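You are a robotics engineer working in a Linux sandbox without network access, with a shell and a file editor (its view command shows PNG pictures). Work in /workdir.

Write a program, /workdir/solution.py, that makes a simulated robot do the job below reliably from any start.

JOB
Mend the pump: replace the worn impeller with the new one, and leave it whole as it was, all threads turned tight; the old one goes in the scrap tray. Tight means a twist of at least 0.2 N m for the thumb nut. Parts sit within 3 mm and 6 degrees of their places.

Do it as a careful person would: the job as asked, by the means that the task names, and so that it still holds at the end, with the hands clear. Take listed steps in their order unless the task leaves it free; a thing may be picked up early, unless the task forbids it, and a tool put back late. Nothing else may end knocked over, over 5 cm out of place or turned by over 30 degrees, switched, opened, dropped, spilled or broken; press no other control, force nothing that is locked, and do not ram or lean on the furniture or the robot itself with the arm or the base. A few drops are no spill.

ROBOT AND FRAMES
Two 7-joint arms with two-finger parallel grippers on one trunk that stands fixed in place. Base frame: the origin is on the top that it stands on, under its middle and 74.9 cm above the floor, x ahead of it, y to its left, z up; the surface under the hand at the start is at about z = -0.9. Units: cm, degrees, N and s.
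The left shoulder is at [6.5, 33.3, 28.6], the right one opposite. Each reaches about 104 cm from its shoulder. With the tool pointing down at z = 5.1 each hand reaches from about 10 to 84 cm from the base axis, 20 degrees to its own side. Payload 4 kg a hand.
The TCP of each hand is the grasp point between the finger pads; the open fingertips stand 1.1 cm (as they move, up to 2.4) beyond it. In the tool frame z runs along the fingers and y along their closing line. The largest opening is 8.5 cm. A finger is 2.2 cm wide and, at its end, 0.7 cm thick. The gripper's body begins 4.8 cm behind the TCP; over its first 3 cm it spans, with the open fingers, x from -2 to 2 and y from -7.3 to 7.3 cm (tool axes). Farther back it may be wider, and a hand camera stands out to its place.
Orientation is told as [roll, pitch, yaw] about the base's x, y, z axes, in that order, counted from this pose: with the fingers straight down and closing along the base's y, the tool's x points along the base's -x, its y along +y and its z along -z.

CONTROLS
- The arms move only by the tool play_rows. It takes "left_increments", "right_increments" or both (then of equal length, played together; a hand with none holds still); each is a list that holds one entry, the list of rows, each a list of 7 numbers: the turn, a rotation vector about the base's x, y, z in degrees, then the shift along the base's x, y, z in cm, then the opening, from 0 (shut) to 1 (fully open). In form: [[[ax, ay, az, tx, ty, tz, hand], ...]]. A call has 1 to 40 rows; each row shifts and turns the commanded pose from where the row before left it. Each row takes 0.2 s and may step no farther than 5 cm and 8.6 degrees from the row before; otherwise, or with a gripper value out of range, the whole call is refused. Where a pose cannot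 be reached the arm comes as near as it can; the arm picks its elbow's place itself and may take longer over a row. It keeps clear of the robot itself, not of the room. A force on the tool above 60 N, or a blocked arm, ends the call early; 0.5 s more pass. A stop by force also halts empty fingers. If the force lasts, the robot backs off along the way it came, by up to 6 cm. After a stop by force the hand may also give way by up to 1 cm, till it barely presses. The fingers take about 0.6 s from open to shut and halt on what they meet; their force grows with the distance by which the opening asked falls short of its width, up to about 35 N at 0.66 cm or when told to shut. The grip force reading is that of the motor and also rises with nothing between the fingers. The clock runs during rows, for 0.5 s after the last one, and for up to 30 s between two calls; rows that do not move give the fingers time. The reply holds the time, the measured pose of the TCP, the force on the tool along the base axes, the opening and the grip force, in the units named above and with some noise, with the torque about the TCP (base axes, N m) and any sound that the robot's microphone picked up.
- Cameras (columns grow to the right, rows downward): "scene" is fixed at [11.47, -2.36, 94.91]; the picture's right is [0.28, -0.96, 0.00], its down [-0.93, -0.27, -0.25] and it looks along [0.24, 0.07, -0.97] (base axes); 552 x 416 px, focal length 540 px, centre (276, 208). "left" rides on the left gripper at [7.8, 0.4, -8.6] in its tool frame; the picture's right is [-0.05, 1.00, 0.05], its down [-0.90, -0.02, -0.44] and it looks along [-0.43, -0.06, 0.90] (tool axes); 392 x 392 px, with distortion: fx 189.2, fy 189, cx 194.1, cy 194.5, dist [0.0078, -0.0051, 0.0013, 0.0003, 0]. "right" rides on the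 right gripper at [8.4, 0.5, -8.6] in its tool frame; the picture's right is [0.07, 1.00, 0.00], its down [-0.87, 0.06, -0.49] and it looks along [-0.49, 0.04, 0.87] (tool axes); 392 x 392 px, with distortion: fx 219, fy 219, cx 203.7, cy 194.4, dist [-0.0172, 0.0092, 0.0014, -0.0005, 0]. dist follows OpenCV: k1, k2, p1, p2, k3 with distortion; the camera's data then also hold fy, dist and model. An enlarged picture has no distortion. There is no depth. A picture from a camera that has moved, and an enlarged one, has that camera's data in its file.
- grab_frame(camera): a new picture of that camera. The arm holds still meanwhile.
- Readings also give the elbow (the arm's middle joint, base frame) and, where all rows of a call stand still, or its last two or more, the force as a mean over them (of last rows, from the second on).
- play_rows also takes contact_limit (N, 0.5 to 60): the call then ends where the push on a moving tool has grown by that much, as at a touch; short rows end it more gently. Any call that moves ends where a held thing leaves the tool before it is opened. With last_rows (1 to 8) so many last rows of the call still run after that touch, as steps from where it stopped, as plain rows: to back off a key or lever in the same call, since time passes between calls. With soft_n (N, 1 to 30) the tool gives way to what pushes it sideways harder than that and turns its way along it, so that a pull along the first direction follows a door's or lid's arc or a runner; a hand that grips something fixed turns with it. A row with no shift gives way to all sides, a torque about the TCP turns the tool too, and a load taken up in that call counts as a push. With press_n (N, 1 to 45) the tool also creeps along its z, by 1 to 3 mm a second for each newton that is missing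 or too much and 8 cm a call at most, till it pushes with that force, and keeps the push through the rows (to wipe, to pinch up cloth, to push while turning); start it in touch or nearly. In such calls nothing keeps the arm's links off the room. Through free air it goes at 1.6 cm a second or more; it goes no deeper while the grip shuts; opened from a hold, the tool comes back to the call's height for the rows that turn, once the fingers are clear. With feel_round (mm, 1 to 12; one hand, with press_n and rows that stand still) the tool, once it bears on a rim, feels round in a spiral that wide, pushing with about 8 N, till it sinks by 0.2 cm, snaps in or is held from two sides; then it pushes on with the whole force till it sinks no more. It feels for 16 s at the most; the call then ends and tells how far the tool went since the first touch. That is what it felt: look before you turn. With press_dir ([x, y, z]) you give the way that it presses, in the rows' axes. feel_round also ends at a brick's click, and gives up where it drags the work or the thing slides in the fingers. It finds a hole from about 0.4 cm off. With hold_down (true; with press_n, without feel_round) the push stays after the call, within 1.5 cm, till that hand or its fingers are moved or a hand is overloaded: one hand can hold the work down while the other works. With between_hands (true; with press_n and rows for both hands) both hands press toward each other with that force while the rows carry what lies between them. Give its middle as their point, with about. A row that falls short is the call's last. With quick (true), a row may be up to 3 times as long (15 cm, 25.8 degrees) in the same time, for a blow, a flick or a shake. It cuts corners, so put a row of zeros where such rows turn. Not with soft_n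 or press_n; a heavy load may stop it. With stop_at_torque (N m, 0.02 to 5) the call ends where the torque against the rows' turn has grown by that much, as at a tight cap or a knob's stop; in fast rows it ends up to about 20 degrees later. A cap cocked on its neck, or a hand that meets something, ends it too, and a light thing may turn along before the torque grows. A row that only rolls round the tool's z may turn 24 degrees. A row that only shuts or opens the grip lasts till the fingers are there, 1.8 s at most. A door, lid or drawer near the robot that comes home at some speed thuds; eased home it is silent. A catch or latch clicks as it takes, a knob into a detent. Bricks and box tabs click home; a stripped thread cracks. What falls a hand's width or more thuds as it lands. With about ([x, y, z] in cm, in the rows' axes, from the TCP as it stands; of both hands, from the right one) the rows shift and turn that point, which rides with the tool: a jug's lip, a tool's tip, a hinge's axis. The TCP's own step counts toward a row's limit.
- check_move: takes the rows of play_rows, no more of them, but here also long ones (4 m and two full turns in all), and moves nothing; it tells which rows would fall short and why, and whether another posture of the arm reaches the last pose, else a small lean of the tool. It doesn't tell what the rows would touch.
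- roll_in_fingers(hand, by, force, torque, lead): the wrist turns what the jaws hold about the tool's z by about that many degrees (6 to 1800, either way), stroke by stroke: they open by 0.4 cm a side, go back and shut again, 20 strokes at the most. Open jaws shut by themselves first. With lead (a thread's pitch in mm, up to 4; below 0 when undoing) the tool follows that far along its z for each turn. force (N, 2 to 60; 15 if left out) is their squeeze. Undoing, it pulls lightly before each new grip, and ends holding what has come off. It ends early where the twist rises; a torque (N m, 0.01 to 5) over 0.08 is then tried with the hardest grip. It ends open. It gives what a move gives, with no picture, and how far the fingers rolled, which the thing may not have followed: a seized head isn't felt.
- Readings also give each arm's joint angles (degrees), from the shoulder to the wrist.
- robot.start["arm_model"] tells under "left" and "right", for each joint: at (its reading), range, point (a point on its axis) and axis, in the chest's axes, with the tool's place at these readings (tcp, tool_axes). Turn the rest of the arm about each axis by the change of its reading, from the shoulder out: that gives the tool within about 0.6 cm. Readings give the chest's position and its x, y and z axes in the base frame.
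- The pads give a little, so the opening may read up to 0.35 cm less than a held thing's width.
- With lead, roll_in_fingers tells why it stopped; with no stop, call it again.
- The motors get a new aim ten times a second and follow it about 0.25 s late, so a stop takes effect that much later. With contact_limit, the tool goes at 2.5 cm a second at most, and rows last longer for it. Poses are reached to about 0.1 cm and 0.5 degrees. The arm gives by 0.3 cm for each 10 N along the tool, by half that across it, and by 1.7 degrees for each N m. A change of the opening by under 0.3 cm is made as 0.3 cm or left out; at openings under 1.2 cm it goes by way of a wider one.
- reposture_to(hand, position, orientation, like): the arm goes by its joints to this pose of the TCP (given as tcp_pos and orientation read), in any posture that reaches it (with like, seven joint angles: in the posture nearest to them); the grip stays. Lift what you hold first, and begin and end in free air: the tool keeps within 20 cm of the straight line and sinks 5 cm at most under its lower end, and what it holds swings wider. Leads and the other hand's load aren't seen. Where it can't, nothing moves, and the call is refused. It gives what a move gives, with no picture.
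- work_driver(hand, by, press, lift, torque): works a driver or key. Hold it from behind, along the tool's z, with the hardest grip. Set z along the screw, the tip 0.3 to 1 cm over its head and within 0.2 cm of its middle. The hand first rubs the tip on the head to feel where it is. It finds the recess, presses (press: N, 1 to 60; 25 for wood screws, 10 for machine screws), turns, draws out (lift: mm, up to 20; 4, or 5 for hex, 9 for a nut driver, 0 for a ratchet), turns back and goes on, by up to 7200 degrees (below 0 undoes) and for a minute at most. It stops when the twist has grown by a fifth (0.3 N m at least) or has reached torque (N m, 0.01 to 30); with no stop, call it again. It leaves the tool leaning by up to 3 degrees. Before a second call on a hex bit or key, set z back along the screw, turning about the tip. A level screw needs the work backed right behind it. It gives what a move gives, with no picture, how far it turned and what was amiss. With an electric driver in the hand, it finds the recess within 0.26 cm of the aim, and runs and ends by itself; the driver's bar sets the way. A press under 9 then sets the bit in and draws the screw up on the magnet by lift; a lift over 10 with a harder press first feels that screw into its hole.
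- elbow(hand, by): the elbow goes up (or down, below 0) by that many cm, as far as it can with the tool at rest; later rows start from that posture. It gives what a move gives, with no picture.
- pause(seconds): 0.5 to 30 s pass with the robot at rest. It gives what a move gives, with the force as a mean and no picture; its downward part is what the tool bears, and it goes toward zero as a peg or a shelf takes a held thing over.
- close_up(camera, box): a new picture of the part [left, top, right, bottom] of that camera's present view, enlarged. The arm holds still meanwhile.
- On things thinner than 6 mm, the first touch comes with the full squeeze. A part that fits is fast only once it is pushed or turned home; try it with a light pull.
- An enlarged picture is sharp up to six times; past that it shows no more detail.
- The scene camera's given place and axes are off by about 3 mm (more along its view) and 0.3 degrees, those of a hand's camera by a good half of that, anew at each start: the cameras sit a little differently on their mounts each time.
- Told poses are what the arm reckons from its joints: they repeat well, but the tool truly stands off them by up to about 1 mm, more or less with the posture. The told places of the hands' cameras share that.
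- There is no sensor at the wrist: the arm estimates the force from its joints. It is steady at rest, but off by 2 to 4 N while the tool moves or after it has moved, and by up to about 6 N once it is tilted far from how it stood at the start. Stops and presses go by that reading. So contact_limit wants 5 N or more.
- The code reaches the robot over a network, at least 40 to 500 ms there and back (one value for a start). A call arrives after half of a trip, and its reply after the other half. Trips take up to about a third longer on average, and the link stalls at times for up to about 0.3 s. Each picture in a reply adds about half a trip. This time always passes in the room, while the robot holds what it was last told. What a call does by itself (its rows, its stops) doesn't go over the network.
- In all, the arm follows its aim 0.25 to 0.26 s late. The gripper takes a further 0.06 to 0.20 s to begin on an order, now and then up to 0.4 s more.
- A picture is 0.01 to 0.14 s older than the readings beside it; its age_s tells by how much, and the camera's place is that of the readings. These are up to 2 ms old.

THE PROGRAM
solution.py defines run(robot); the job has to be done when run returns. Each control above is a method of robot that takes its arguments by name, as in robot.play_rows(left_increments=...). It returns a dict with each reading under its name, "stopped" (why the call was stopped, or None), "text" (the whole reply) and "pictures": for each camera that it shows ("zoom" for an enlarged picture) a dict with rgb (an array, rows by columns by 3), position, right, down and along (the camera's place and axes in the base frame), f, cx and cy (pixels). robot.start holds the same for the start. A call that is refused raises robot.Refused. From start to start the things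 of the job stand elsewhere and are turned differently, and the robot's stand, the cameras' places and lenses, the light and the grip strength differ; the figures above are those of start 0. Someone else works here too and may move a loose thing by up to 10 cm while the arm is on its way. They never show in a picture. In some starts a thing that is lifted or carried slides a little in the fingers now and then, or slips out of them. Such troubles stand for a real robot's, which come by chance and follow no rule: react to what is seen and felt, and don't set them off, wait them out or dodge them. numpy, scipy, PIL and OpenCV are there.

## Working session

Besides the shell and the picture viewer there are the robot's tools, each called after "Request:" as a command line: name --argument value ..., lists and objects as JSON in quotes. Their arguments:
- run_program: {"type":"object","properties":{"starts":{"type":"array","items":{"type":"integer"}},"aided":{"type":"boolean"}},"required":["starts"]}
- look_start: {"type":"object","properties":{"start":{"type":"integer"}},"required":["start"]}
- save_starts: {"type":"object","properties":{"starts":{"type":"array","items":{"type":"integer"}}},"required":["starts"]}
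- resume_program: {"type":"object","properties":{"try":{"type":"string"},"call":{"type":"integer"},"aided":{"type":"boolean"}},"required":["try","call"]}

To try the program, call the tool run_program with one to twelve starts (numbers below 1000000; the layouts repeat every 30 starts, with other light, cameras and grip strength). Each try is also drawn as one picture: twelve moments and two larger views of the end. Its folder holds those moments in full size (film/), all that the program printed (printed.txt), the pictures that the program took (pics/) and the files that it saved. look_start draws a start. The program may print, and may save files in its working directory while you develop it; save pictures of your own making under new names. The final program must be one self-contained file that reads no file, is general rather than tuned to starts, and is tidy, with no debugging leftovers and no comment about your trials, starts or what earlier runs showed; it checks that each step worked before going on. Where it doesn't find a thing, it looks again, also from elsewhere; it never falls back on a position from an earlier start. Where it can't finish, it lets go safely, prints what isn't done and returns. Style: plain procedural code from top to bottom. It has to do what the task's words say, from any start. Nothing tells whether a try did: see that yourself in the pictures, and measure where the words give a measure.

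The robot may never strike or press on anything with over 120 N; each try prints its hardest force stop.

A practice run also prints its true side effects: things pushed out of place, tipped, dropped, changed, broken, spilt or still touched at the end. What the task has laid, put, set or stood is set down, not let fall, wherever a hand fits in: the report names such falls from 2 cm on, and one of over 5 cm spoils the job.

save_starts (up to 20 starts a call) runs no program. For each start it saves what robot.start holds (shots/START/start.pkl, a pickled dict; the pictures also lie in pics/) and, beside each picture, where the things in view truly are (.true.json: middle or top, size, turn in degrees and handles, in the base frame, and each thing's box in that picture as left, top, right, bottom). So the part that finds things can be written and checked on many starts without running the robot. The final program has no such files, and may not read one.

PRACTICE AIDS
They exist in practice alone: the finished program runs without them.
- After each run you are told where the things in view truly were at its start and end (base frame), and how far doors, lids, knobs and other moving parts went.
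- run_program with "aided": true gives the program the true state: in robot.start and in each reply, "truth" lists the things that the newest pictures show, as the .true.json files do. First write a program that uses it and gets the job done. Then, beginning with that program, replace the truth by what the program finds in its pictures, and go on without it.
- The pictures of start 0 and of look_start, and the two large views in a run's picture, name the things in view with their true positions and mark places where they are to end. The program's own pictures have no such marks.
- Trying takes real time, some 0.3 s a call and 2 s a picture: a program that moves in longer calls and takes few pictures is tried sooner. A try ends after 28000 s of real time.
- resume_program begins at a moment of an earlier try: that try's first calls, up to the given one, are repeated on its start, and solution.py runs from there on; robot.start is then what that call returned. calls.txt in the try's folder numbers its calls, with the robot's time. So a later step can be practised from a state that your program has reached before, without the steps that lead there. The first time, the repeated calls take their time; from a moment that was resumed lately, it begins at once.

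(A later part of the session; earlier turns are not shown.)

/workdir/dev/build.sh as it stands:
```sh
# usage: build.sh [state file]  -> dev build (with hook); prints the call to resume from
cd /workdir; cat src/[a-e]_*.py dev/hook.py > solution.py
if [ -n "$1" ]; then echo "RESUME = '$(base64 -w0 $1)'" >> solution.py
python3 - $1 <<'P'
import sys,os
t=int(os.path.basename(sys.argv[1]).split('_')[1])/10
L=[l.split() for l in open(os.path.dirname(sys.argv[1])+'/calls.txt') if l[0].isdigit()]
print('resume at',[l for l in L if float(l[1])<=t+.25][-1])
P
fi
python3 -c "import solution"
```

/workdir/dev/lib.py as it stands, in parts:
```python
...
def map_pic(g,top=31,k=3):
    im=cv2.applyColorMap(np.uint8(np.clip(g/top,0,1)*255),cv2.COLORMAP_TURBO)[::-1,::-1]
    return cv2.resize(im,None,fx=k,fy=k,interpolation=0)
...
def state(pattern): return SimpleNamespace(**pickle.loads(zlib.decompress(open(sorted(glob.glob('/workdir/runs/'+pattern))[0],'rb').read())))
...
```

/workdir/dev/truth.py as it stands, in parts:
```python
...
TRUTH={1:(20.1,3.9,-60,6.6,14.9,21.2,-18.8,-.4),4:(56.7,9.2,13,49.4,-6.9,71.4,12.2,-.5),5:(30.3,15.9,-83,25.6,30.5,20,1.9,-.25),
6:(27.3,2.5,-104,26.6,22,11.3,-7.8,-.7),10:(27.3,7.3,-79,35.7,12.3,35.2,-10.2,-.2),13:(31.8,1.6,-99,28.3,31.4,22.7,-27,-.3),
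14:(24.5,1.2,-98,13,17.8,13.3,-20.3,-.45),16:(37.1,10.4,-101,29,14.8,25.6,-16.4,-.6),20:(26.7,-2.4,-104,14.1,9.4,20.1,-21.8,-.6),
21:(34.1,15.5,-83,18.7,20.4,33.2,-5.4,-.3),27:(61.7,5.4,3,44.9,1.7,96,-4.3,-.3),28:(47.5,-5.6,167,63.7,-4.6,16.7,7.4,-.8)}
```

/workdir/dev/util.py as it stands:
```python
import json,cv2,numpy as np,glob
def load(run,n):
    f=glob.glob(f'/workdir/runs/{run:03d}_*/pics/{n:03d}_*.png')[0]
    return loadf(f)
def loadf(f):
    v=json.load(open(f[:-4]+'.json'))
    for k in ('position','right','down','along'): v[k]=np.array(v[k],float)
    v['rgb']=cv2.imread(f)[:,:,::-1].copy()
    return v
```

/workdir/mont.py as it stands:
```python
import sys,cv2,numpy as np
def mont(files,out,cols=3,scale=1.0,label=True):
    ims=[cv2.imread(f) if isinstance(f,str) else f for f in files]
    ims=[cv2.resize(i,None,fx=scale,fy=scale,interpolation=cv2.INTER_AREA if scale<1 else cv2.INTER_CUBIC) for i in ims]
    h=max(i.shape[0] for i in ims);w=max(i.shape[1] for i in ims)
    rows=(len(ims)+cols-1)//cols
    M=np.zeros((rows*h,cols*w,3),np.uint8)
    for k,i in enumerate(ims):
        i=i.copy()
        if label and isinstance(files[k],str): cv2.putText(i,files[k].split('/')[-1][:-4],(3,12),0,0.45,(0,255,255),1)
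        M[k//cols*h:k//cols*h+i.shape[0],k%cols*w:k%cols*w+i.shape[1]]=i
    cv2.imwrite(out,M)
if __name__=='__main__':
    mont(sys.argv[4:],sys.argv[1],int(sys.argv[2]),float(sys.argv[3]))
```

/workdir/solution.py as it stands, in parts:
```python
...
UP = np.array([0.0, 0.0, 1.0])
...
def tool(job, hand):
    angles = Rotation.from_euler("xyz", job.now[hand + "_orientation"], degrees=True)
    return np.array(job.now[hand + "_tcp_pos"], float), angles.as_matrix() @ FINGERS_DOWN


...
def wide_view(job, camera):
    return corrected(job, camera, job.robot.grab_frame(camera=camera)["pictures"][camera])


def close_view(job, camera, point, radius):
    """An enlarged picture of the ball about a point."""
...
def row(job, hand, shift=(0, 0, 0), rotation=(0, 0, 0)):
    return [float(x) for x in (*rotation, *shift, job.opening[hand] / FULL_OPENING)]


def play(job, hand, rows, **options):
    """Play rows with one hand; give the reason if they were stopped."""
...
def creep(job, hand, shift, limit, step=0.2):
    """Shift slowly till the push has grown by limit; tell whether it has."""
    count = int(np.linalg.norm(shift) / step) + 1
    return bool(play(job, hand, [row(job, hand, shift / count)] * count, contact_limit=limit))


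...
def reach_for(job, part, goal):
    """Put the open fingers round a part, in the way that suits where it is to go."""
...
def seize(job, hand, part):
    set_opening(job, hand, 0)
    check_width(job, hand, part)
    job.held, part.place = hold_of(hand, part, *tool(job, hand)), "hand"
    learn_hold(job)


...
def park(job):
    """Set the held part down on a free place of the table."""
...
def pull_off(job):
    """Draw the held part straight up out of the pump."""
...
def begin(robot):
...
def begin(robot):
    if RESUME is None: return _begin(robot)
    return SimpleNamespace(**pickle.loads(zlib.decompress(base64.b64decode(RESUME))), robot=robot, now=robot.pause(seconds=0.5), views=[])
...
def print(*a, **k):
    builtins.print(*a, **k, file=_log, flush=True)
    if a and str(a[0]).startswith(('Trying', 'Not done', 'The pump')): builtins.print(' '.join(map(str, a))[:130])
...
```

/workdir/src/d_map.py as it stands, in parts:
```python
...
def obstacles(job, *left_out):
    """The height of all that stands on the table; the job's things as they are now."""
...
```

```bash
cd /workdir && for k in 31 33 36 46; do echo "=== $k"; cut -c1-900 runs/020_start$k/log.txt; echo; done
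```

```text
=== 31
cal left [20.155  3.867  8.147  0.249  0.244  0.995] [0.047] [-0.6 -0.6 -0.7 -0.6] 0.92
cal [ 0.249  0.244 -0.244] [20.155  3.867 -0.386] 1.0088 -59.8
cal right [20.142  3.857  8.819 -0.13   0.073  1.005] [0.051] [0.3 0.2 0.4 0.2] 0.85
cal [-0.13   0.073  0.457] [20.142  3.857 -0.423] 1.014 -59.7

first nut > table left 0.38 t 90; look pump (-0.04 0.09) 0.73; break None -45.00; 0.03/-0.17 0.02/0.02 0.02/-0.02 0.04/-0.11 0.06/-0.04 0.06/-0.03 0.07/-0.13 0.15/-0.13 0.07/-0.19 0.04/0.07 0.04/-0.08 0.02/-0.06 0.06/-0.15 0.02/0.03 0.07/-0.05 -0.06/0.01 0.22/-0.23 learn (-0.10 -0.04 0.01) 1.01 0.93; hold (-0.10 0.01 -0.00) 0.90 | (-0.19 0.02 0.09) 0.83 0.95 SLID; look table (0.18 0.03) 0.96; 
second nut > table left 0.36 t 267; look pump (-0.03 0.03) 0.96; break None -45.00; 0.04/0.00 0.02/-0.06 0.03/-0.10 0.02/-0.08 0.03/0.01 0.05/-0.08 0.05/0.04 0.04/-0.10 0.04/-0.04 0.08/-0.01 0.05/-0.18 0.13/-0.10 0.02/-0.08 0.15/0.08 0.05/-0.15 0.03/-0.30 0.01/-0.14 0.04/-0.18 0.27/-0.27 learn (-0.02 0.03 0.00) 1.01 0.93; hold (-0.09 -0.03 0.00) 1.00 | (-0.10 -0.02 -0.00) 0.64 1.02 ; look table (0.08 -0.12) 0.99; 
cover > table left 0.01 t 457; look pump (-0.02 0.01) 0.86; learn (0.00 -0.02 -0.01) 1.00 0.72; hold (0.03 -0.01 -0.00) 0.85 | (0.01 -0.01 0.02) 0.22 0.87 ; Trying to take off the cover: the cover didn't come to rest on the table.
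hold (-0.06 -0.02 -0.00) 0.88 | (-0.07 -0.02 -0.01) 0.30 0.90 ; Trying to take off the cover: the cover didn't come to rest on the table.
Not done: take off the cover; take off the ring; take off the cap; take off the worn impeller; fit the new impeller; fit the cap; fit the ring; fit the cover; fit the second nut; fit the first nut.

=== 33
cal left [ 3.4484e+01  1.2527e+01  8.9520e+00 -1.5000e-02  1.9600e-01  1.0000e+00] [0.063] [0.4 0.4 0.4 0.6] 0.82
cal [-0.015  0.196  0.446] [34.484 12.527 -0.896] 1.0807 -88.2
cal right [34.485 12.489  8.538 -0.036  0.065  1.001] [0.04] [-0.1  0.  -0.1  0. ] 0.69
cal [-0.036  0.065  0.067] [34.485 12.489 -0.933] 1.0818 -88.2

first nut > table right 0.19 t 90; look pump (-0.03 0.00) 0.84; break None -45.00; 0.02/-0.05 0.03/0.04 0.04/-0.14 0.03/-0.06 0.05/-0.05 0.02/0.00 0.01/0.11 0.03/0.09 0.01/0.07 0.07/-0.11 0.04/0.01 0.03/-0.03 0.02/0.01 0.04/-0.01 0.04/0.01 0.25/0.02 learn (0.02 -0.04 -0.01) 0.99 0.79; hold (-0.01 -0.04 0.00) 0.80 | (0.06 -0.06 -0.07) 0.76 0.83 ; look table (-0.05 0.04) 0.91; 
second nut > table right 0.16 t 236; look pump (-0.01 0.03) 0.72; break None -45.00; 0.05/-0.04 0.01/-0.01 0.02/-0.11 0.04/-0.02 0.02/0.16 0.04/0.02 0.04/-0.06 0.02/0.00 0.06/0.03 0.03/0.00 0.03/0.16 0.04/-0.15 0.02/-0.08 0.06/-0.02 0.04/0.08 0.22/-0.05 learn (0.03 0.01 -0.00) 0.99 0.80; hold (0.00 -0.03 0.00) 0.73 | (0.03 -0.04 -0.02) 0.23 0.73 ; look table (-0.02 0.02) 0.88; 
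cover > table right 0.01 t 388; look pump (-0.02 -0.01) 0.79; learn (-0.00 -0.01 0.00) 1.00 0.67; hold (0.01 -0.00 -0.00) 0.86 | (0.01 -0.00 -0.02) 0.16 0.86 ; look table (-0.03 0.03) 1.02; 
ring > table right 0.00 t 414; look pump (-0.03 0.04) 0.93; learn (-0.03 -0.04 0.00) 1.00 0.70; hold (0.01 -0.08 -0.00) 0.64 | (-0.05 -0.04 0.10) 0.33 0.67 ; look table (0.03 -0.05) 0.98; 
cap > table right 0.00 t 438; look pump (0.00 0.02) 0.96; learn (-0.01 -0.01 0.00) 1.01 0.85; hold (-0.01 -0.06 -0.00) 0.78 | (-0.00 -0.07 -0.01) 0.54 0.80 ; look table (-0.00 0.03) 1.12; 
worn impeller > tray right 0.00 t 467; look pump (-0.01 0.01) 0.68; learn (0.01 -0.04 -0.01) 1.00 0.59; Trying to take off the worn impeller: the worn impeller doesn't come off.

worn impeller > tray right 0.00 t 489; look pump (-0.03 0.00) 0.80; learn (0.00 -0.03 -0.00) 1.00 0.63; Trying to take off the worn impeller: the worn impeller doesn't come off.
Not done: take off the worn impeller; fit the new impeller; fit the cap; fit the ring; fit the cover; fit the second nut; fit the first nut.

=== 36
cal left [27.215  2.715  7.65   0.381  0.11   0.989] [0.053] [-0.5 -0.8 -0.4 -0.4] 0.77
cal [ 0.381  0.11  -0.284] [27.215  2.715 -1.025] 1.0297 -103.8
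cal right [27.318  2.56   8.399 -0.079 -0.101  0.992] [0.026] [0.4 0.4 0.3 0.4] 0.89
cal [-0.079 -0.101  0.228] [27.318  2.56  -0.776] 1.0214 -103.6

first nut > table right 0.09 t 104; look pump (-0.00 -0.01) 0.85; break None -45.00; 0.06/-0.01 0.04/-0.11 0.03/-0.10 0.04/-0.01 0.04/-0.05 0.06/-0.11 0.05/-0.11 0.04/-0.03 0.02/-0.10 0.04/-0.06 0.06/-0.12 0.05/-0.07 0.07/-0.02 0.24/-0.08 learn (-0.14 -0.01 0.00) 1.00 0.77; hold (-0.13 0.02 0.00) 0.80 | (-0.10 0.02 -0.04) 0.21 0.81 ; look table (-0.06 0.05) 0.84; 
second nut > table right 0.10 t 277; look pump (-0.03 -0.05) 0.76; break None -45.00; 0.04/-0.03 0.04/-0.09 0.04/-0.14 0.08/0.00 0.03/-0.17 0.05/-0.03 0.04/-0.12 0.00/-0.10 0.02/-0.07 0.01/-0.12 0.06/-0.15 0.34/-0.14 learn (-0.02 -0.01 0.00) 1.00 0.78; hold (0.03 0.04 -0.00) 0.77 | (0.03 0.04 -0.00) 0.17 0.77 ; look table (-0.08 -0.00) 0.87; 
cover > table right 0.04 t 427; look pump (0.00 0.04) 0.88; learn (0.02 -0.02 -0.02) 0.99 0.78; hold (0.03 0.01 -0.00) 0.89 | (0.05 -0.00 -0.07) 0.20 0.96 SLID; look table (-0.05 -0.12) 1.14; 
ring > table right 0.00 t 463; look pump (-0.01 0.04) 0.94; learn (0.00 -0.01 -0.00) 1.00 0.66; hold (-0.00 -0.03 -0.00) 0.67 | (0.00 -0.01 -0.04) 1.10 0.74 SLID; look table (-0.09 -0.12) 0.82; 
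cap > table right 0.00 t 498; look pump (0.02 0.05) 1.23; learn (-0.03 -0.01 -0.00) 1.00 0.91; hold (0.00 -0.03 -0.00) 0.87 | (-0.01 -0.03 -0.01) 1.01 0.99 SLID; look table (-0.04 -0.05) 1.27; 
worn impeller > tray left 4.27 t 531; look pump (-0.06 0.11) 0.70; learn (0.08 -0.04 -0.02) 0.98 0.44; tray (12.60 -7.60) (13.60 -8.40); hold (-0.06 -0.00 -0.00) 0.62 | (0.06 -0.01 -0.30) 2.96 0.82 SLID; look tray (0.11 0.05) 0.80; 
new impeller > pump right 0.34 t 583; look table (-0.20 -0.03) 1.04; learn (-0.01 -0.01 0.00) 1.00 0.85; hold (0.04 -0.02 -0.00) 0.80 | (0.04 -0.02 -0.03) 0.41 0.83 ; enter 2.94 of 3.23; seated -0.07 pop (0.60 -0.80 0.50); look pump (-0.01 0.03) 0.83; 
cap > pump right 0.49 t 630; look table (0.00 0.00) 1.22; learn (-0.00 -0.03 0.01) 1.01 0.80; hold (-0.04 -0.02 0.00) 0.77 | (-0.02 -0.03 -0.08) 1.37 0.96 SLID; enter 0.18 of 0.87; seated -0.26 popsnap (0.20 -0.50 -0.90); look pump (0.02 0.01) 1.10; 
ring > pump right 0.33 t 661; look table (-0.02 0.02) 0.86; learn (0.01 0.01 -0.00) 1.00 0.73; hold (0.03 0.02 -0.00) 0.64 | (-0.03 0.04 0.07) 0.43 0.66 ; enter 0.01 of 0.67; seated 0.01 popsnap (0.40 -1.10 1.10); look pump (-0.03 0.01) 0.94; 
cover > pump right 0.09 t 692; look table (-0.02 0.03) 1.12; learn (-0.00 0.03 -0.01) 1.00 0.95; hold (-0.03 0.02 -0.00) 0.77 | (0.02 0.01 -0.07) 0.12 0.86 SLID; enter 0.02 of 1.59; seated 0.02 popsnap (0.10 -1.20 0.30); look pump (0.03 0.07) 0.86; 
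second nut > pump right 0.06 t 731; look table (-0.02 0.01) 0.89; learn (-0.01 -0.02 -0.00) 1.00 0.79; hold (-0.03 0.00 -0.00) 0.79 | (-0.08 0.02 0.07) 0.19 0.82 ; enter 0.74 of 1.08; seated 0.74 popsnap (-1.00 -1.80 -0.40); -0.01 -0.16 -0.02 -0.14 -0.10 -0.02 -0.02 -0.10 -0.02 -0.09 -0.04 -0.04 -0.03 -0.07 -0.09 -0.10 -0.29 tighten the twist at 1.00; tighten the twist at 1.00; look pump (-0.01 -0.02) 0.77; 
first nut > pump right 0.10 t 915; look table (-0.00 0.05) 0.83; learn (-0.02 0.02 -0.01) 0.99 0.77; hold (-0.06 0.05 -0.00) 0.81 | (-0.09 0.05 0.02) 0.78 0.83 ; enter 0.45 of 1.08; seated 0.45 popsnap (-0.10 -0.20 -1.40); 0.11 0.09 -0.01 -0.06 -0.06 0.01 0.03 -0.02 -0.02 0.09 0.06 -0.07 -0.09 0.04 0.02 -0.34 tighten the twist at 1.00; tighten the twist at 1.00; look pump (0.01 0.07) 0.82; The pump is mended.

=== 46
cal left [37.124 10.434  8.259  0.145  0.156  1.003] [0.057] [0.1 0.2 0.3 0.1] 0.84
cal [ 0.145  0.156 -0.312] [37.124 10.434 -0.669] 1.0621 -101.4
cal right [3.7114e+01 1.0405e+01 8.6790e+00 4.0000e-03 3.7000e-02 9.9900e-01] [0.049] [ 0.   0.  -0.   0.1] 0.85
cal [0.004 0.037 0.062] [37.114 10.405 -0.622] 1.061 -101.4

first nut > table right 2.10 t 84; look pump (-0.00 0.00) 0.90; break None -45.00; 0.03/0.11 0.08/-0.11 0.05/0.01 0.06/-0.01 0.05/-0.01 0.06/0.00 0.04/0.00 0.04/0.05 0.04/-0.06 0.03/-0.05 0.06/-0.07 0.05/0.03 0.07/-0.06 0.02/-0.07 0.25/-0.19 learn (-0.07 0.00 0.00) 1.00 0.89; hold (-0.07 0.03 0.00) 0.86 | (-0.05 0.03 -0.03) 0.34 0.86 ; look table (-0.06 0.01) 0.82; 
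second nut > table right 0.32 t 232; look pump (-0.02 -0.02) 0.82; break None -45.00; 0.03/-0.03 0.06/0.01 0.08/0.09 0.11/0.09 -0.04/0.11 0.05/0.15 0.05/-0.04 0.06/-0.06 0.03/0.13 0.03/-0.02 0.15/0.02 0.15/0.09 0.04/0.04 0.05/-0.01 0.25/0.00 learn (-0.01 -0.00 -0.00) 1.00 0.78; hold (-0.00 0.01 0.00) 0.83 | (0.05 0.01 -0.06) 0.25 0.87 ; look table (-0.08 -0.12) 0.83; 
cover > table right 0.04 t 383; look pump (-0.01 -0.01) 0.91; learn (-0.07 -0.03 -0.00) 1.00 0.82; hold (-0.08 -0.01 -0.00) 0.96 | (-0.07 -0.00 -0.05) 0.27 0.98 ; look table (0.01 -0.02) 1.19; 
ring > table right 0.07 t 416; look pump (-0.02 0.04) 0.93; learn (-0.05 -0.03 0.01) 1.01 0.68; hold (0.03 -0.02 0.00) 0.55 | (-0.12 -0.05 -0.29) 6.45 0.72 SLID; Trying to take off the ring: the ring didn't come to rest on the table.
hold (-0.09 -0.02 -0.00) 0.73 | (-0.08 -0.01 -0.05) 0.42 0.73 ; Trying to take off the ring: the ring didn't come to rest on the table.
Not done: take off the ring; take off the cap; take off the worn impeller; fit the new impeller; fit the cap; fit the ring; fit the cover; fit the second nut; fit the first nut.
```

```bash
cd /workdir && for k in 32 34 58; do echo "=== $k"; tail -n 8 runs/020_start$k/log.txt | cut -c1-1100 ; echo; done; ls runs/020_start33; tail -n 22 runs/020_start33/calls.txt
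```

```text
=== 32
cap > pump right 0.00 t 607; look table (0.06 -0.01) 1.19; learn (0.04 0.03 0.00) 1.00 0.82; hold (0.02 -0.02 -0.00) 0.91 | (0.03 -0.01 -0.02) 0.36 0.93 ; enter 0.16 of 0.86; seated 0.02 popsnap (0.40 2.60 2.00); look pump (0.01 0.01) 1.04; 
ring > pump right 0.03 t 635; look table (0.02 -0.01) 0.99; learn (-0.00 0.01 -0.01) 0.99 0.77; hold (-0.05 -0.02 -0.00) 0.69 | (-0.05 -0.02 -0.01) 0.49 0.72 ; enter 0.03 of 0.66; seated 0.03 popsnap (0.30 1.80 0.10); look pump (0.08 -0.01) 0.92; 
cover > pump right 0.15 t 656; look table (-0.02 0.02) 1.11; learn (-0.02 0.04 -0.01) 1.00 0.89; hold (-0.03 0.00 0.00) 0.78 | (-0.03 0.01 -0.03) 0.27 0.80 ; enter 0.01 of 1.58; seated 0.01 popsnap (0.40 0.80 1.00); look pump (0.06 -0.01) 0.92; 
second nut > pump right 0.11 t 676; look table (0.03 0.01) 0.81; learn (0.01 0.00 -0.01) 0.99 0.84; hold (-0.01 0.00 0.00) 0.78 | (0.03 0.01 -0.04) 0.17 0.79 ; enter 0.64 of 1.07; seated 0.64 popsnap (-1.40 2.20 0.30); 0.13 0.22 0.15 0.11 0.19 0.24 0.13 0.17 0.31 0.12 0.06 0.26 0.22 0.17 0.18 0.15 0.37 tighten None 120.00; tighten None 120.00; tighten None 120.00; tighten the twist at 21.00; tighten the twist at 1.00; look pump (-0.01 0.04) 0.80; 
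first nut > pump right 0.64 t 887; look table (-0.02 -0.02) 0.84; learn (0.01 0.02 -0.01) 0.99 0.78; hold (-0.01 0.03 0.00) 0.82 | (0.00 0.03 -0.03) 0.42 0.84 ; enter 0.65 of 1.07; seated 0.65 popsnap (0.00 1.70 1.70); 0.19 0.07 tighten None 120.00; tighten None 120.00; tighten None 120.00; tighten None 120.00; tighten None 120.00; tighten None 120.00; tighten None 120.00; tighten None 120.00; tighten None 120.00; tighten None 120.00; tighten None 120.00; tighten None 120.00; Trying to fit the first nut: the first nut doesn't get tight.

first nut > pump right 0.89 t 1101; look pump (-0.03 -0.10) 0.64; learn (-0.03 -0.00 0.01) 1.01 0.64; Trying to fit the first nut: the part slipped out of the fingers.
Not done: fit the first nut.

=== 34
new impeller > pump left 0.03 t 566; look table (0.05 -0.14) 1.01; learn (-0.01 0.00 0.01) 1.01 0.88; hold (0.05 0.02 -0.00) 0.86 | (0.05 0.02 -0.05) 0.83 0.88 ; enter 3.08 of 3.45; seated -0.10 pop (-1.30 0.60 1.60); look pump (0.02 0.01) 0.78; 
cap > pump left 0.16 t 596; look table (-0.04 0.03) 0.91; learn (-0.05 0.00 0.00) 1.01 0.81; hold (-0.03 0.00 -0.00) 0.81 | (0.02 0.01 -0.06) 0.50 0.87 SLID; enter 0.05 of 0.93; seated -0.38 popsnap (-7.60 2.80 30.10); look pump (0.00 0.02) 0.96; 
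ring > pump left 0.01 t 624; look table (0.04 0.01) 0.97; learn (-0.05 0.02 0.01) 1.01 0.73; hold (-0.02 -0.03 0.00) 0.71 | (-0.04 -0.03 0.03) 0.03 0.72 ; enter -0.06 of 0.71; seated -0.06 popsnap (0.70 -1.70 1.90); look pump (0.08 -0.07) 0.96; 
cover > pump left 0.07 t 649; look table (0.04 -0.01) 1.01; learn (-0.07 -0.01 0.02) 1.01 0.89; hold (-0.08 0.01 0.00) 0.81 | (-0.07 0.02 0.03) 0.49 0.83 ; enter -0.11 of 1.70; seated -0.11 popsnap (1.70 0.30 2.80); look pump (0.05 -0.02) 0.86; 
second nut > pump left 0.22 t 674; look table (0.01 -0.00) 0.88; learn (-0.05 -0.01 0.00) 1.00 0.84; hold (-0.10 0.01 0.00) 0.95 | (-0.11 0.01 -0.01) 0.64 0.98 ; enter 0.50 of 1.15; seated 0.50 popsnap (2.80 -0.80 0.70); 0.00 0.06 tighten None 120.00; tighten None 120.00; tighten None 120.00; tighten None 120.00; tighten None 120.00; tighten None 120.00; tighten None 120.00; tighten None 120.00; tighten None 120.00; tighten None 120.00; tighten None 120.00; tighten None 120.00; Trying to fit the second nut: the second nut doesn't get tight.

second nut > pump left 0.43 t 911; look pump (-0.08 -0.00) 0.88; learn (0.00 0.02 0.00) 1.00 0.83; Trying to fit the second nut: the part slipped out of the fingers.
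Not done: fit the second nut; fit the first nut.

=== 58
cal right [ 4.7417e+01 -5.5660e+00  7.9360e+00 -9.1000e-02  4.2000e-02  9.9900e-01] [0.039] [-0.3 -0.4 -0.3 -0.2] 0.78
cal [-0.091  0.042 -0.059] [47.417 -5.566 -0.833] 1.0136 167.0

first nut > table right 0.31 t 112; look pump (-0.01 -0.02) 0.89; break None -45.00; 0.07/0.19 0.04/0.17 0.04/0.05 0.07/0.15 0.04/0.03 0.05/0.15 0.06/0.16 0.06/-0.16 0.04/0.03 0.08/0.04 0.05/0.05 0.05/0.11 0.02/0.04 0.25/0.09 learn (-0.04 -0.01 0.00) 1.00 0.85; hold (-0.09 -0.01 0.00) 0.88 | (-0.03 -0.01 -0.09) 0.22 0.93 ; look table (0.07 0.04) 0.91; 
second nut > table right 0.23 t 282; look pump (-0.01 0.04) 0.82; break None -45.00; 0.03/0.02 0.05/-0.10 0.06/0.04 0.08/0.01 0.03/0.00 0.03/0.14 0.04/0.08 0.13/0.14 0.05/0.05 0.05/0.02 0.05/0.10 0.04/0.08 0.03/0.17 0.04/0.26 0.05/0.21 0.06/0.09 0.27/0.03 learn (-0.01 0.02 -0.00) 1.00 0.89; hold (-0.09 0.03 -0.00) 0.83 | (-0.02 0.03 -0.10) 0.13 0.90 SLID; look table (-0.00 0.09) 0.93; 
cover > table right 0.05 t 498; look pump (-0.01 -0.02) 0.81; learn (-0.02 0.03 -0.01) 1.00 0.74; Trying to take off the cover: the right arm fell short.
Trying to take off the cover: the right arm fell short.
Not done: take off the cover; take off the ring; take off the cap; take off the worn impeller; fit the new impeller; fit the cap; fit the ring; fit the cover; fit the second nut; fit the first nut.

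calls.txt
film
film.png
log.txt
pics
printed.txt
solution.py
state_00000_survey.bin
state_00311_calibrate_left.bin
state_00599_calibrate_right.bin
state_00909_take_off_firstnut.bin
state_02365_take_off_secondnut.bin
state_03888_take_off_cover.bin
state_04140_take_off_ring.bin
state_04382_take_off_cap.bin
state_04677_take_off_wornimpeller.bin
state_04898_take_off_wornimpeller.bin
265 476.6 s play_rows
266 476.8 s close_up
267 483.5 s play_rows
268 484.7 s play_rows
269 486.5 s play_rows
270 488.0 s play_rows
271 489.8 s play_rows
272 491.3 s play_rows
273 491.4 s close_up
274 492.6 s play_rows
275 493.5 s play_rows
276 496.1 s play_rows
277 497.1 s play_rows
278 498.5 s play_rows
279 498.6 s close_up
280 505.4 s play_rows
281 506.8 s play_rows
282 508.6 s play_rows
283 509.8 s play_rows
284 511.6 s play_rows
285 512.4 s play_rows
286 513.8 s play_rows
```

```bash
cd /workdir && cat runs/020_start33/printed.txt | cut -c1-400 | tail -20; sh dev/build.sh runs/020_start33/state_04677_take_off_wornimpeller.bin && cat >> solution.py <<'E'
def run(robot):
    job = begin(robot); job.skip_to=None
    part = job.parts["worn impeller"]
    hand = reach_for(job, part, "tray")
    seize(job, hand, part)
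    z0 = tool(job, hand)[0][2]
    for i in range(14):
        r = creep(job, hand, 0.5 * UP, 50)
        builtins.print(i, r[:40], round(tool(job, hand)[0][2] - z0, 2), job.now[hand + "_force"], job.now[hand + "_width"], job.now.get("heard"))
        if i in (3, 8, 13): wide_view(job, hand)
E
```

```text
Trying to take off the worn impeller: the worn impeller doesn't come off.
Trying to take off the worn impeller: the worn impeller doesn't come off.
Not done: take off the worn impeller; fit the new impeller; fit the cap; fit the ring; fit the cover; fit the second nut; fit the 
resume at ['259', '467.8', 's', 'close_up']
```

Request:
resume_program --try "020_start33" --call 259

```text
start 33: the program crashed; ended at 482 s after 12 calls; force stops 0; side effects: wr impeller worn is still touched; picture: runs/021_start33/film.png
truly, at the start (base frame, cm): impeller middle [42.4, 23.5, 0.3], turned 102.0 degrees; inlet ring middle [34.5, 12.5, 8.6], turned -88.0 degrees; pump cover middle [34.5, 12.5, 11.5], turned -88.0 degrees; thumb nut middle [34.3, 19.4, 9.8], turned -88.0 degrees; thumb nut middle [34.7, 5.6, 9.8], turned -88.0 degrees; scrap top [37.1, -7.4, -0.5], turned -179.0 degrees; scrap tray middle [37.1, -7.4, 0.6], turned -179.0 degrees; leaflet middle [67.2, 11.3, 11.8], turned -82.0 degrees; silk wash bottle middle [71.8, -24.1, 10.5], turned 52.0 degrees
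truly, at the end (base frame, cm): impeller middle [42.4, 23.5, 0.3], turned 102.0 degrees; inlet ring middle [54.1, -17.9, 0.1], turned -88.0 degrees; pump cover middle [14.0, 14.0, 2.1], turned -88.0 degrees; retaining cap middle [48.1, 4.1, -0.1], turned -88.0 degrees; thumb nut middle [24.1, 26.1, -0.1], turned 32.0 degrees; thumb nut middle [22.0, 0.1, -0.1], turned 77.0 degrees; worn impeller middle [34.5, 12.5, 7.5], turned -88.0 degrees; scrap top [37.1, -7.4, -0.5], turned -179.0 degrees; scrap tray middle [37.1, -7.4, 0.6], turned -179.0 degrees; leaflet middle [67.2, 11.3, 11.8], turned -82.0 degrees
Traceback (most recent call last):
  File "solution.py", line 1257, in run
    builtins.print(i, r[:40], round(tool(job, hand)[0][2] - z0, 2), job.now[hand + "_force"], job.now[hand + "_width"], job.now.get("heard"))
                      ~^^^^^
TypeError: 'bool' object is not subscriptable
```

```bash
cd /workdir && sed -i 's/print(i, r\[:40\],/print(i, r,/' solution.py
```

```text
(no output)
```

Request:
resume_program --try "020_start33" --call 259

```text
start 33: the program ran to its end; ended at 496 s after 26 calls; force stops 0; side effects: wr impeller worn is still touched; picture: runs/022_start33/film.png
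truly, at the start (base frame, cm): impeller middle [42.4, 23.5, 0.3], turned 102.0 degrees; inlet ring middle [34.5, 12.5, 8.6], turned -88.0 degrees; pump cover middle [34.5, 12.5, 11.5], turned -88.0 degrees; thumb nut middle [34.3, 19.4, 9.8], turned -88.0 degrees; thumb nut middle [34.7, 5.6, 9.8], turned -88.0 degrees; scrap top [37.1, -7.4, -0.5], turned -179.0 degrees; scrap tray middle [37.1, -7.4, 0.6], turned -179.0 degrees; leaflet middle [67.2, 11.3, 11.8], turned -82.0 degrees; silk wash bottle middle [71.8, -24.1, 10.5], turned 52.0 degrees
truly, at the end (base frame, cm): impeller middle [42.4, 23.5, 0.3], turned 102.0 degrees; inlet ring middle [54.1, -17.9, 0.1], turned -88.0 degrees; pump cover middle [14.0, 14.0, 2.1], turned -88.0 degrees; retaining cap middle [48.1, 4.1, -0.1], turned -88.0 degrees; thumb nut middle [24.1, 26.1, -0.1], turned 32.0 degrees; thumb nut middle [22.0, 0.1, -0.1], turned 77.0 degrees; worn impeller middle [34.5, 12.5, 8.6], turned -89.0 degrees; scrap top [37.1, -7.4, -0.5], turned -179.0 degrees; scrap tray middle [37.1, -7.4, 0.6], turned -179.0 degrees; leaflet middle [67.2, 11.3, 11.8], turned -82.0 degrees
0 False 0.0 [4.4, 2.4, -9.1] 1.92 None
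1 False 0.0 [5.9, 5.3, -18.4] 1.92 None
2 False 0.02 [7.4, 7.9, -26.5] 1.92 None
3 False 0.06 [9.0, 10.8, -33.7] 1.92 None
4 False 0.22 [10.2, 12.5, -35.3] 1.92 None
5 False 0.37 [10.9, 13.4, -36.0] 1.92 None
6 False 0.48 [11.8, 14.9, -37.2] 1.92 None
7 False 0.69 [13.2, 16.9, -38.3] 1.92 None
8 False 0.84 [14.1, 18.3, -38.5] 1.92 None
9 True 1.06 [2.0, -1.3, -0.9] 1.92 None
10 False 1.06 [3.2, 1.7, -10.5] 1.92 None
11 False 1.06 [4.8, 4.4, -19.3] 1.92 None
12 False 1.07 [6.4, 7.2, -27.9] 1.92 None
13 False 1.07 [8.1, 9.8, -34.1] 1.92 None
```

```bash
cd /workdir && cat dev/truth.py && python3 - <<'E'
exec(open('dev/lib.py').read())
out=[]
for k in range(30):
    t=TRUTH[k]
    if k==0: print(t if len(str(t))<1500 else str(t)[:1500])
E
```

```text
# start: pump x,y,yaw, impeller x,y, tray x,y, table z
TRUTH={1:(20.1,3.9,-60,6.6,14.9,21.2,-18.8,-.4),4:(56.7,9.2,13,49.4,-6.9,71.4,12.2,-.5),5:(30.3,15.9,-83,25.6,30.5,20,1.9,-.25),
6:(27.3,2.5,-104,26.6,22,11.3,-7.8,-.7),10:(27.3,7.3,-79,35.7,12.3,35.2,-10.2,-.2),13:(31.8,1.6,-99,28.3,31.4,22.7,-27,-.3),
14:(24.5,1.2,-98,13,17.8,13.3,-20.3,-.45),16:(37.1,10.4,-101,29,14.8,25.6,-16.4,-.6),20:(26.7,-2.4,-104,14.1,9.4,20.1,-21.8,-.6),
21:(34.1,15.5,-83,18.7,20.4,33.2,-5.4,-.3),27:(61.7,5.4,3,44.9,1.7,96,-4.3,-.3),28:(47.5,-5.6,167,63.7,-4.6,16.7,7.4,-.8)}Traceback (most recent call last):
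  File "<stdin>", line 4, in <module>
KeyError: 0
```

```bash
cd /workdir && ls shots | tr '\n' ' '; python3 - <<'E'
import json,glob,numpy as np
for k in range(30):
    fs=glob.glob(f'shots/{k}/pics/*.true.json')
    p=None
    for f in fs:
        d=json.load(open(f))
        L=d if isinstance(d,list) else d.get('things',d)
        for t in L:
            if 'cover' in str(t.get('name','')): p=t.get('middle')
    if p: print(k,p[:2],[round(float(np.hypot(p[0]-6.5,p[1]-s*33.3))) for s in (1,-1)],end=' | ')
    else: print(k,None,end=' | ')
E
```

```text
0 1 10 11 12 13 14 15 16 17 18 19 2 20 21 22 23 24 25 26 27 28 29 3 4 5 6 7 8 9 0 None | 1 None | 2 None | 3 None | 4 None | 5 None | 6 None | 7 None | 8 None | 9 None | 10 None | 11 None | 12 None | 13 None | 14 None | 15 None | 16 None | 17 None | 18 None | 19 None | 20 None | 21 None | 22 None | 23 None | 24 None | 25 None | 26 None | 27 None | 28 None | 29 None | 
```

```bash
cd /workdir && ls shots/0 shots/0/pics; head -c 600 $(ls shots/0/pics/*.true.json | head -1)
```

```text
shots/0:
pics
start.pkl

shots/0/pics:
000_left.json
000_left.png
000_left.true.json
000_right.json
000_right.png
000_right.true.json
000_scene.json
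000_scene.png
000_scene.true.json
{"time_s": 0.0, "things": [{"name": "impeller", "centre": [37.4, 15.0, 0.2], "size": [5.0, 5.0, 2.2], "yaw": 132.0, "tilt": 0, "foot_top_z": [-0.9, 1.3], "box": [173, 151, 192, 170]}, {"name": "inlet ring", "centre": [33.1, 5.8, 7.9], "size": [7.9, 7.9, 2.0], "yaw": -98.0, "tilt": 0, "foot_top_z": [6.9, 8.9], "box": [127, 135, 153, 161]}, {"name": "pump cover", "centre": [33.1, 5.8, 10.6], "size": [14.7, 7.9, 5.7], "yaw": -98.0, "tilt": 0, "foot_top_z": [7.8, 13.5], "box": [110, 135, 169, 170]}, {"name": "retaining cap", "centre": [33.1, 5.8, 8.9], "size": [1.8, 1.8, 1.5], "yaw": -98.0, "tilt"
```

```bash
cd /workdir && python3 - <<'E'
import json,glob,numpy as np
for k in range(30):
    T={}
    for f in glob.glob(f'shots/{k}/pics/*.true.json'):
        for t in json.load(open(f))['things']: T[t['name']]=t.get('centre')
    d=lambda p:p and [round(float(np.hypot(p[0]-6.5,p[1]-s*33.3))) for s in (1,-1)]
    print(k,'P',d(T.get('pump cover')),'I',d(T.get('impeller')),'T',d(T.get('scrap tray')),end=' | ' if k%3!=2 else '\n')
E
```

```text
0 P [38, 47] I [36, 57] T [55, 39] | 1 P [32, 40] I [18, 48] T [54, 21] | 2 P [39, 49] I [19, 50] T [53, 34]
3 P [35, 54] I [37, 67] T [51, 40] | 4 P [56, 66] I [59, 50] T None | 5 P [29, 55] I [19, 67] T [34, 38]
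6 P [37, 41] I [23, 59] T [41, 26] | 7 P [36, 45] I [35, 58] T [55, 35] | 8 P [43, 40] I [28, 50] T [60, 31]
9 P [35, 51] I [22, 56] T [51, 44] | 10 P [33, 46] I [36, 54] T [52, 37] | 11 P [27, 54] I [30, 43] T [56, 35]
12 P [36, 41] I [15, 55] T None | 13 P [41, 43] I [22, 68] T [62, 17] | 14 P [37, 39] I [17, 52] T None
15 P [35, 49] I [20, 58] T [48, 36] | 16 P [38, 53] I [29, 53] T [53, 26] | 17 P [44, 44] I [42, 35] T [69, 31]
18 P [34, 52] I [26, 63] T [58, 29] | 19 P [43, 39] I [22, 61] T [64, 37] | 20 P [41, 37] I [25, 43] T [57, 18]
21 P [33, 56] I [18, 55] T [47, 39] | 22 P [36, 43] I [30, 57] T [51, 27] | 23 P [45, 45] I [35, 64] T [41, 30]
24 P [40, 45] I [16, 63] T [66, 43] | 25 P [40, 46] I [33, 63] T [55, 26] | 26 P [37, 43] I [26, 42] T [58, 19]
27 P [62, 67] I [50, 52] T None | 28 P [57, 49] I [69, 64] T None | 29 P [45, 40] I [33, 40] T [58, 24]
```

```bash
cd /workdir && sh dev/build.sh runs/020_start33/state_04677_take_off_wornimpeller.bin && cat >> solution.py <<'E'
def run(robot):
    job = begin(robot); job.skip_to=None
    part = job.parts["worn impeller"]
    hand = reach_for(job, part, "tray")
    seize(job, hand, part)
    z0 = tool(job, hand)[0][2]
    show=lambda i,r: builtins.print(i, r, round(tool(job, hand)[0][2] - z0, 2), job.now[hand + "_force"], job.now[hand + "_wrist_torque"][2], job.now[hand + "_orientation"][2], job.now.get("heard"))
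    show(0,creep(job, hand, 1.2 * UP, 50))
    for i in range(8):
        r = play(job, hand, [row(job, hand, .05*UP, (0,0,8*(-1)**i))]*4)
        show(i,r)
        if i in (2, 3): close_view(job, hand, part.pos, 5)
E
```

```text
resume at ['259', '467.8', 's', 'close_up']
```

Request:
resume_program --try "020_start33" --call 259

```text
start 33: the program ran to its end; ended at 490 s after 18 calls; force stops 0; side effects: wr impeller worn is still touched; picture: runs/023_start33/film.png
truly, at the start (base frame, cm): impeller middle [42.4, 23.5, 0.3], turned 102.0 degrees; inlet ring middle [34.5, 12.5, 8.6], turned -88.0 degrees; pump cover middle [34.5, 12.5, 11.5], turned -88.0 degrees; thumb nut middle [34.3, 19.4, 9.8], turned -88.0 degrees; thumb nut middle [34.7, 5.6, 9.8], turned -88.0 degrees; scrap top [37.1, -7.4, -0.5], turned -179.0 degrees; scrap tray middle [37.1, -7.4, 0.6], turned -179.0 degrees; leaflet middle [67.2, 11.3, 11.8], turned -82.0 degrees; silk wash bottle middle [71.8, -24.1, 10.5], turned 52.0 degrees
truly, at the end (base frame, cm): impeller middle [42.4, 23.5, 0.3], turned 102.0 degrees; inlet ring middle [54.1, -17.9, 0.1], turned -88.0 degrees; pump cover middle [14.0, 14.0, 2.1], turned -88.0 degrees; retaining cap middle [48.1, 4.1, -0.1], turned -88.0 degrees; thumb nut middle [24.1, 26.1, -0.1], turned 32.0 degrees; thumb nut middle [22.0, 0.1, -0.1], turned 77.0 degrees; worn impeller middle [34.5, 12.5, 9.2], turned -88.0 degrees; scrap top [37.1, -7.4, -0.5], turned -179.0 degrees; scrap tray middle [37.1, -7.4, 0.6], turned -179.0 degrees; leaflet middle [67.2, 11.3, 11.8], turned -82.0 degrees
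0 False 0.0 [3.2, 6.0, -20.9] -0.09 -87.9 None
0  0.23 [4.6, 5.5, -22.9] -0.05 -56.4 None
1  0.43 [3.2, 5.2, -21.7] 0.01 -87.4 None
2  0.66 [4.7, 5.5, -23.0] -0.29 -56.3 None
3  0.85 [4.0, 4.2, -21.8] -0.03 -87.9 None
4  1.08 [3.5, 4.0, -20.6] -0.19 -56.3 None
5  1.26 [3.3, 5.6, -22.3] 0.02 -87.7 None
6  1.48 [5.5, 4.5, -20.0] -0.19 -56.0 None
7  1.7 [4.4, 5.4, -21.5] 0.0 -87.8 None
```

```bash
cd /workdir && sh dev/build.sh runs/020_start33/state_04382_take_off_cap.bin && cat >> solution.py <<'E'
def run(robot):
    job = begin(robot); job.skip_to=None
    for name in ("cap","worn impeller"):
        part = job.parts[name]
        hand = reach_for(job, part, "table")
        seize(job, hand, part)
        z0 = tool(job, hand)[0][2]
        show=lambda i,r: builtins.print(i, r, round(tool(job, hand)[0][2] - z0, 2), job.now[hand + "_force"][2], job.now[hand + "_wrist_torque"][2], job.now.get("heard",""),end=" | ")
        for i in range(14):
            r = play(job, hand, [row(job, hand, .05*UP, (0,0,8*(-1)**i))]*4)
            show(i,r)
        builtins.print()
        if name=="cap": pull_off(job); park(job)
E
```

```text
resume at ['239', '438.3', 's', 'close_up']
```

Request:
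resume_program --try "020_start33" --call 239

```text
start 33: the program ran to its end; ended at 517 s after 56 calls; force stops 0; side effects: wr impeller worn is still touched; picture: runs/024_start33/film.png
truly, at the start (base frame, cm): impeller middle [42.4, 23.5, 0.3], turned 102.0 degrees; inlet ring middle [34.5, 12.5, 8.6], turned -88.0 degrees; pump cover middle [34.5, 12.5, 11.5], turned -88.0 degrees; thumb nut middle [34.3, 19.4, 9.8], turned -88.0 degrees; thumb nut middle [34.7, 5.6, 9.8], turned -88.0 degrees; scrap top [37.1, -7.4, -0.5], turned -179.0 degrees; scrap tray middle [37.1, -7.4, 0.6], turned -179.0 degrees; leaflet middle [67.2, 11.3, 11.8], turned -82.0 degrees; laundry detergent middle [68.2, 54.1, 13.4], turned 13.0 degrees
truly, at the end (base frame, cm): impeller middle [42.4, 23.5, 0.3], turned 102.0 degrees; inlet ring middle [54.1, -17.9, 0.1], turned -88.0 degrees; pump cover middle [14.0, 14.0, 2.1], turned -88.0 degrees; retaining cap middle [48.0, 4.0, -0.1], turned -88.0 degrees; thumb nut middle [24.1, 26.1, -0.1], turned 32.0 degrees; thumb nut middle [22.0, 0.1, -0.1], turned 77.0 degrees; worn impeller middle [34.5, 12.5, 9.6], turned -89.0 degrees; scrap top [37.1, -7.4, -0.5], turned -179.0 degrees; scrap tray middle [37.1, -7.4, 0.6], turned -179.0 degrees; leaflet middle [67.2, 11.3, 11.8], turned -82.0 degrees
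0  0.0 -6.2 -0.05  | 1  0.0 -10.9 0.03  | 2  0.0 -16.5 -0.07  | 3  0.0 -20.2 0.02  | 4  0.0 -24.2 0.05  | 5  0.0 -28.4 0.01  | 6  0.0 -30.8 -0.06  | 7  2.42 5.2 0.03 pop | 8  1.75 0.2 -0.02  | 9  2.02 -1.1 -0.04  | 10  2.13 -0.4 0.01  | 11  2.36 -0.9 -0.01  | 12  2.52 -0.5 0.0  | 13  2.76 0.2 -0.11  | 
0  0.01 -3.5 -0.3  | 1  0.07 -9.2 -0.04  | 2  0.17 -11.1 -0.1  | 3  0.3 -15.6 0.04  | 4  0.44 -16.3 -0.09  | 5  0.57 -18.7 -0.11  | 6  0.73 -19.3 -0.18  | 7  0.91 -18.2 0.06  | 8  1.09 -19.1 -0.06  | 9  1.25 -19.5 -0.1  | 10  1.47 -19.1 -0.1  | 11  1.66 -20.7 0.17  | 12  1.84 -21.1 -0.17  | 13  2.01 -18.7 0.16  |
```

```bash
cd /workdir
python3 - <<'E'
exec(open('dev/lib.py').read())
ims=[]
for k in (58,57,34,31):
    j=state(f'020_start{k}/state_*take_off_cover.bin')
    g=obstacles(j)
    im=map_pic(np.maximum(g,0)+0.0,k=2)
    e=(j.inside>0)&(j.inside<1.5)
    im[cv2.resize(np.uint8(e[::-1,::-1]),None,fx=2,fy=2,interpolation=0)>0]=255
    for s in (1,-1): cv2.circle(im,(int((70-33.3*s)*2),int((115-6.5)*2)),5,(255,255,255),-1)
    ims.append(im)
f=sorted(glob.glob('runs/020_start58/film/*'))
a=cv2.imread(f[-1]); b=cv2.imread(f[-2])
top=np.hstack(ims)
bot=np.hstack([cv2.resize(x,(top.shape[1]//2,int(x.shape[0]*top.shape[1]//2/x.shape[1]))) for x in (a,a if b.shape!=a.shape else b)])
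cv2.imwrite('/tmp/m.png',np.vstack([top,bot])); print(f[-3:])
E
```

```text
['runs/020_start58/film/09_360s.png', 'runs/020_start58/film/10_448s.png', 'runs/020_start58/film/11_530s.png']
```

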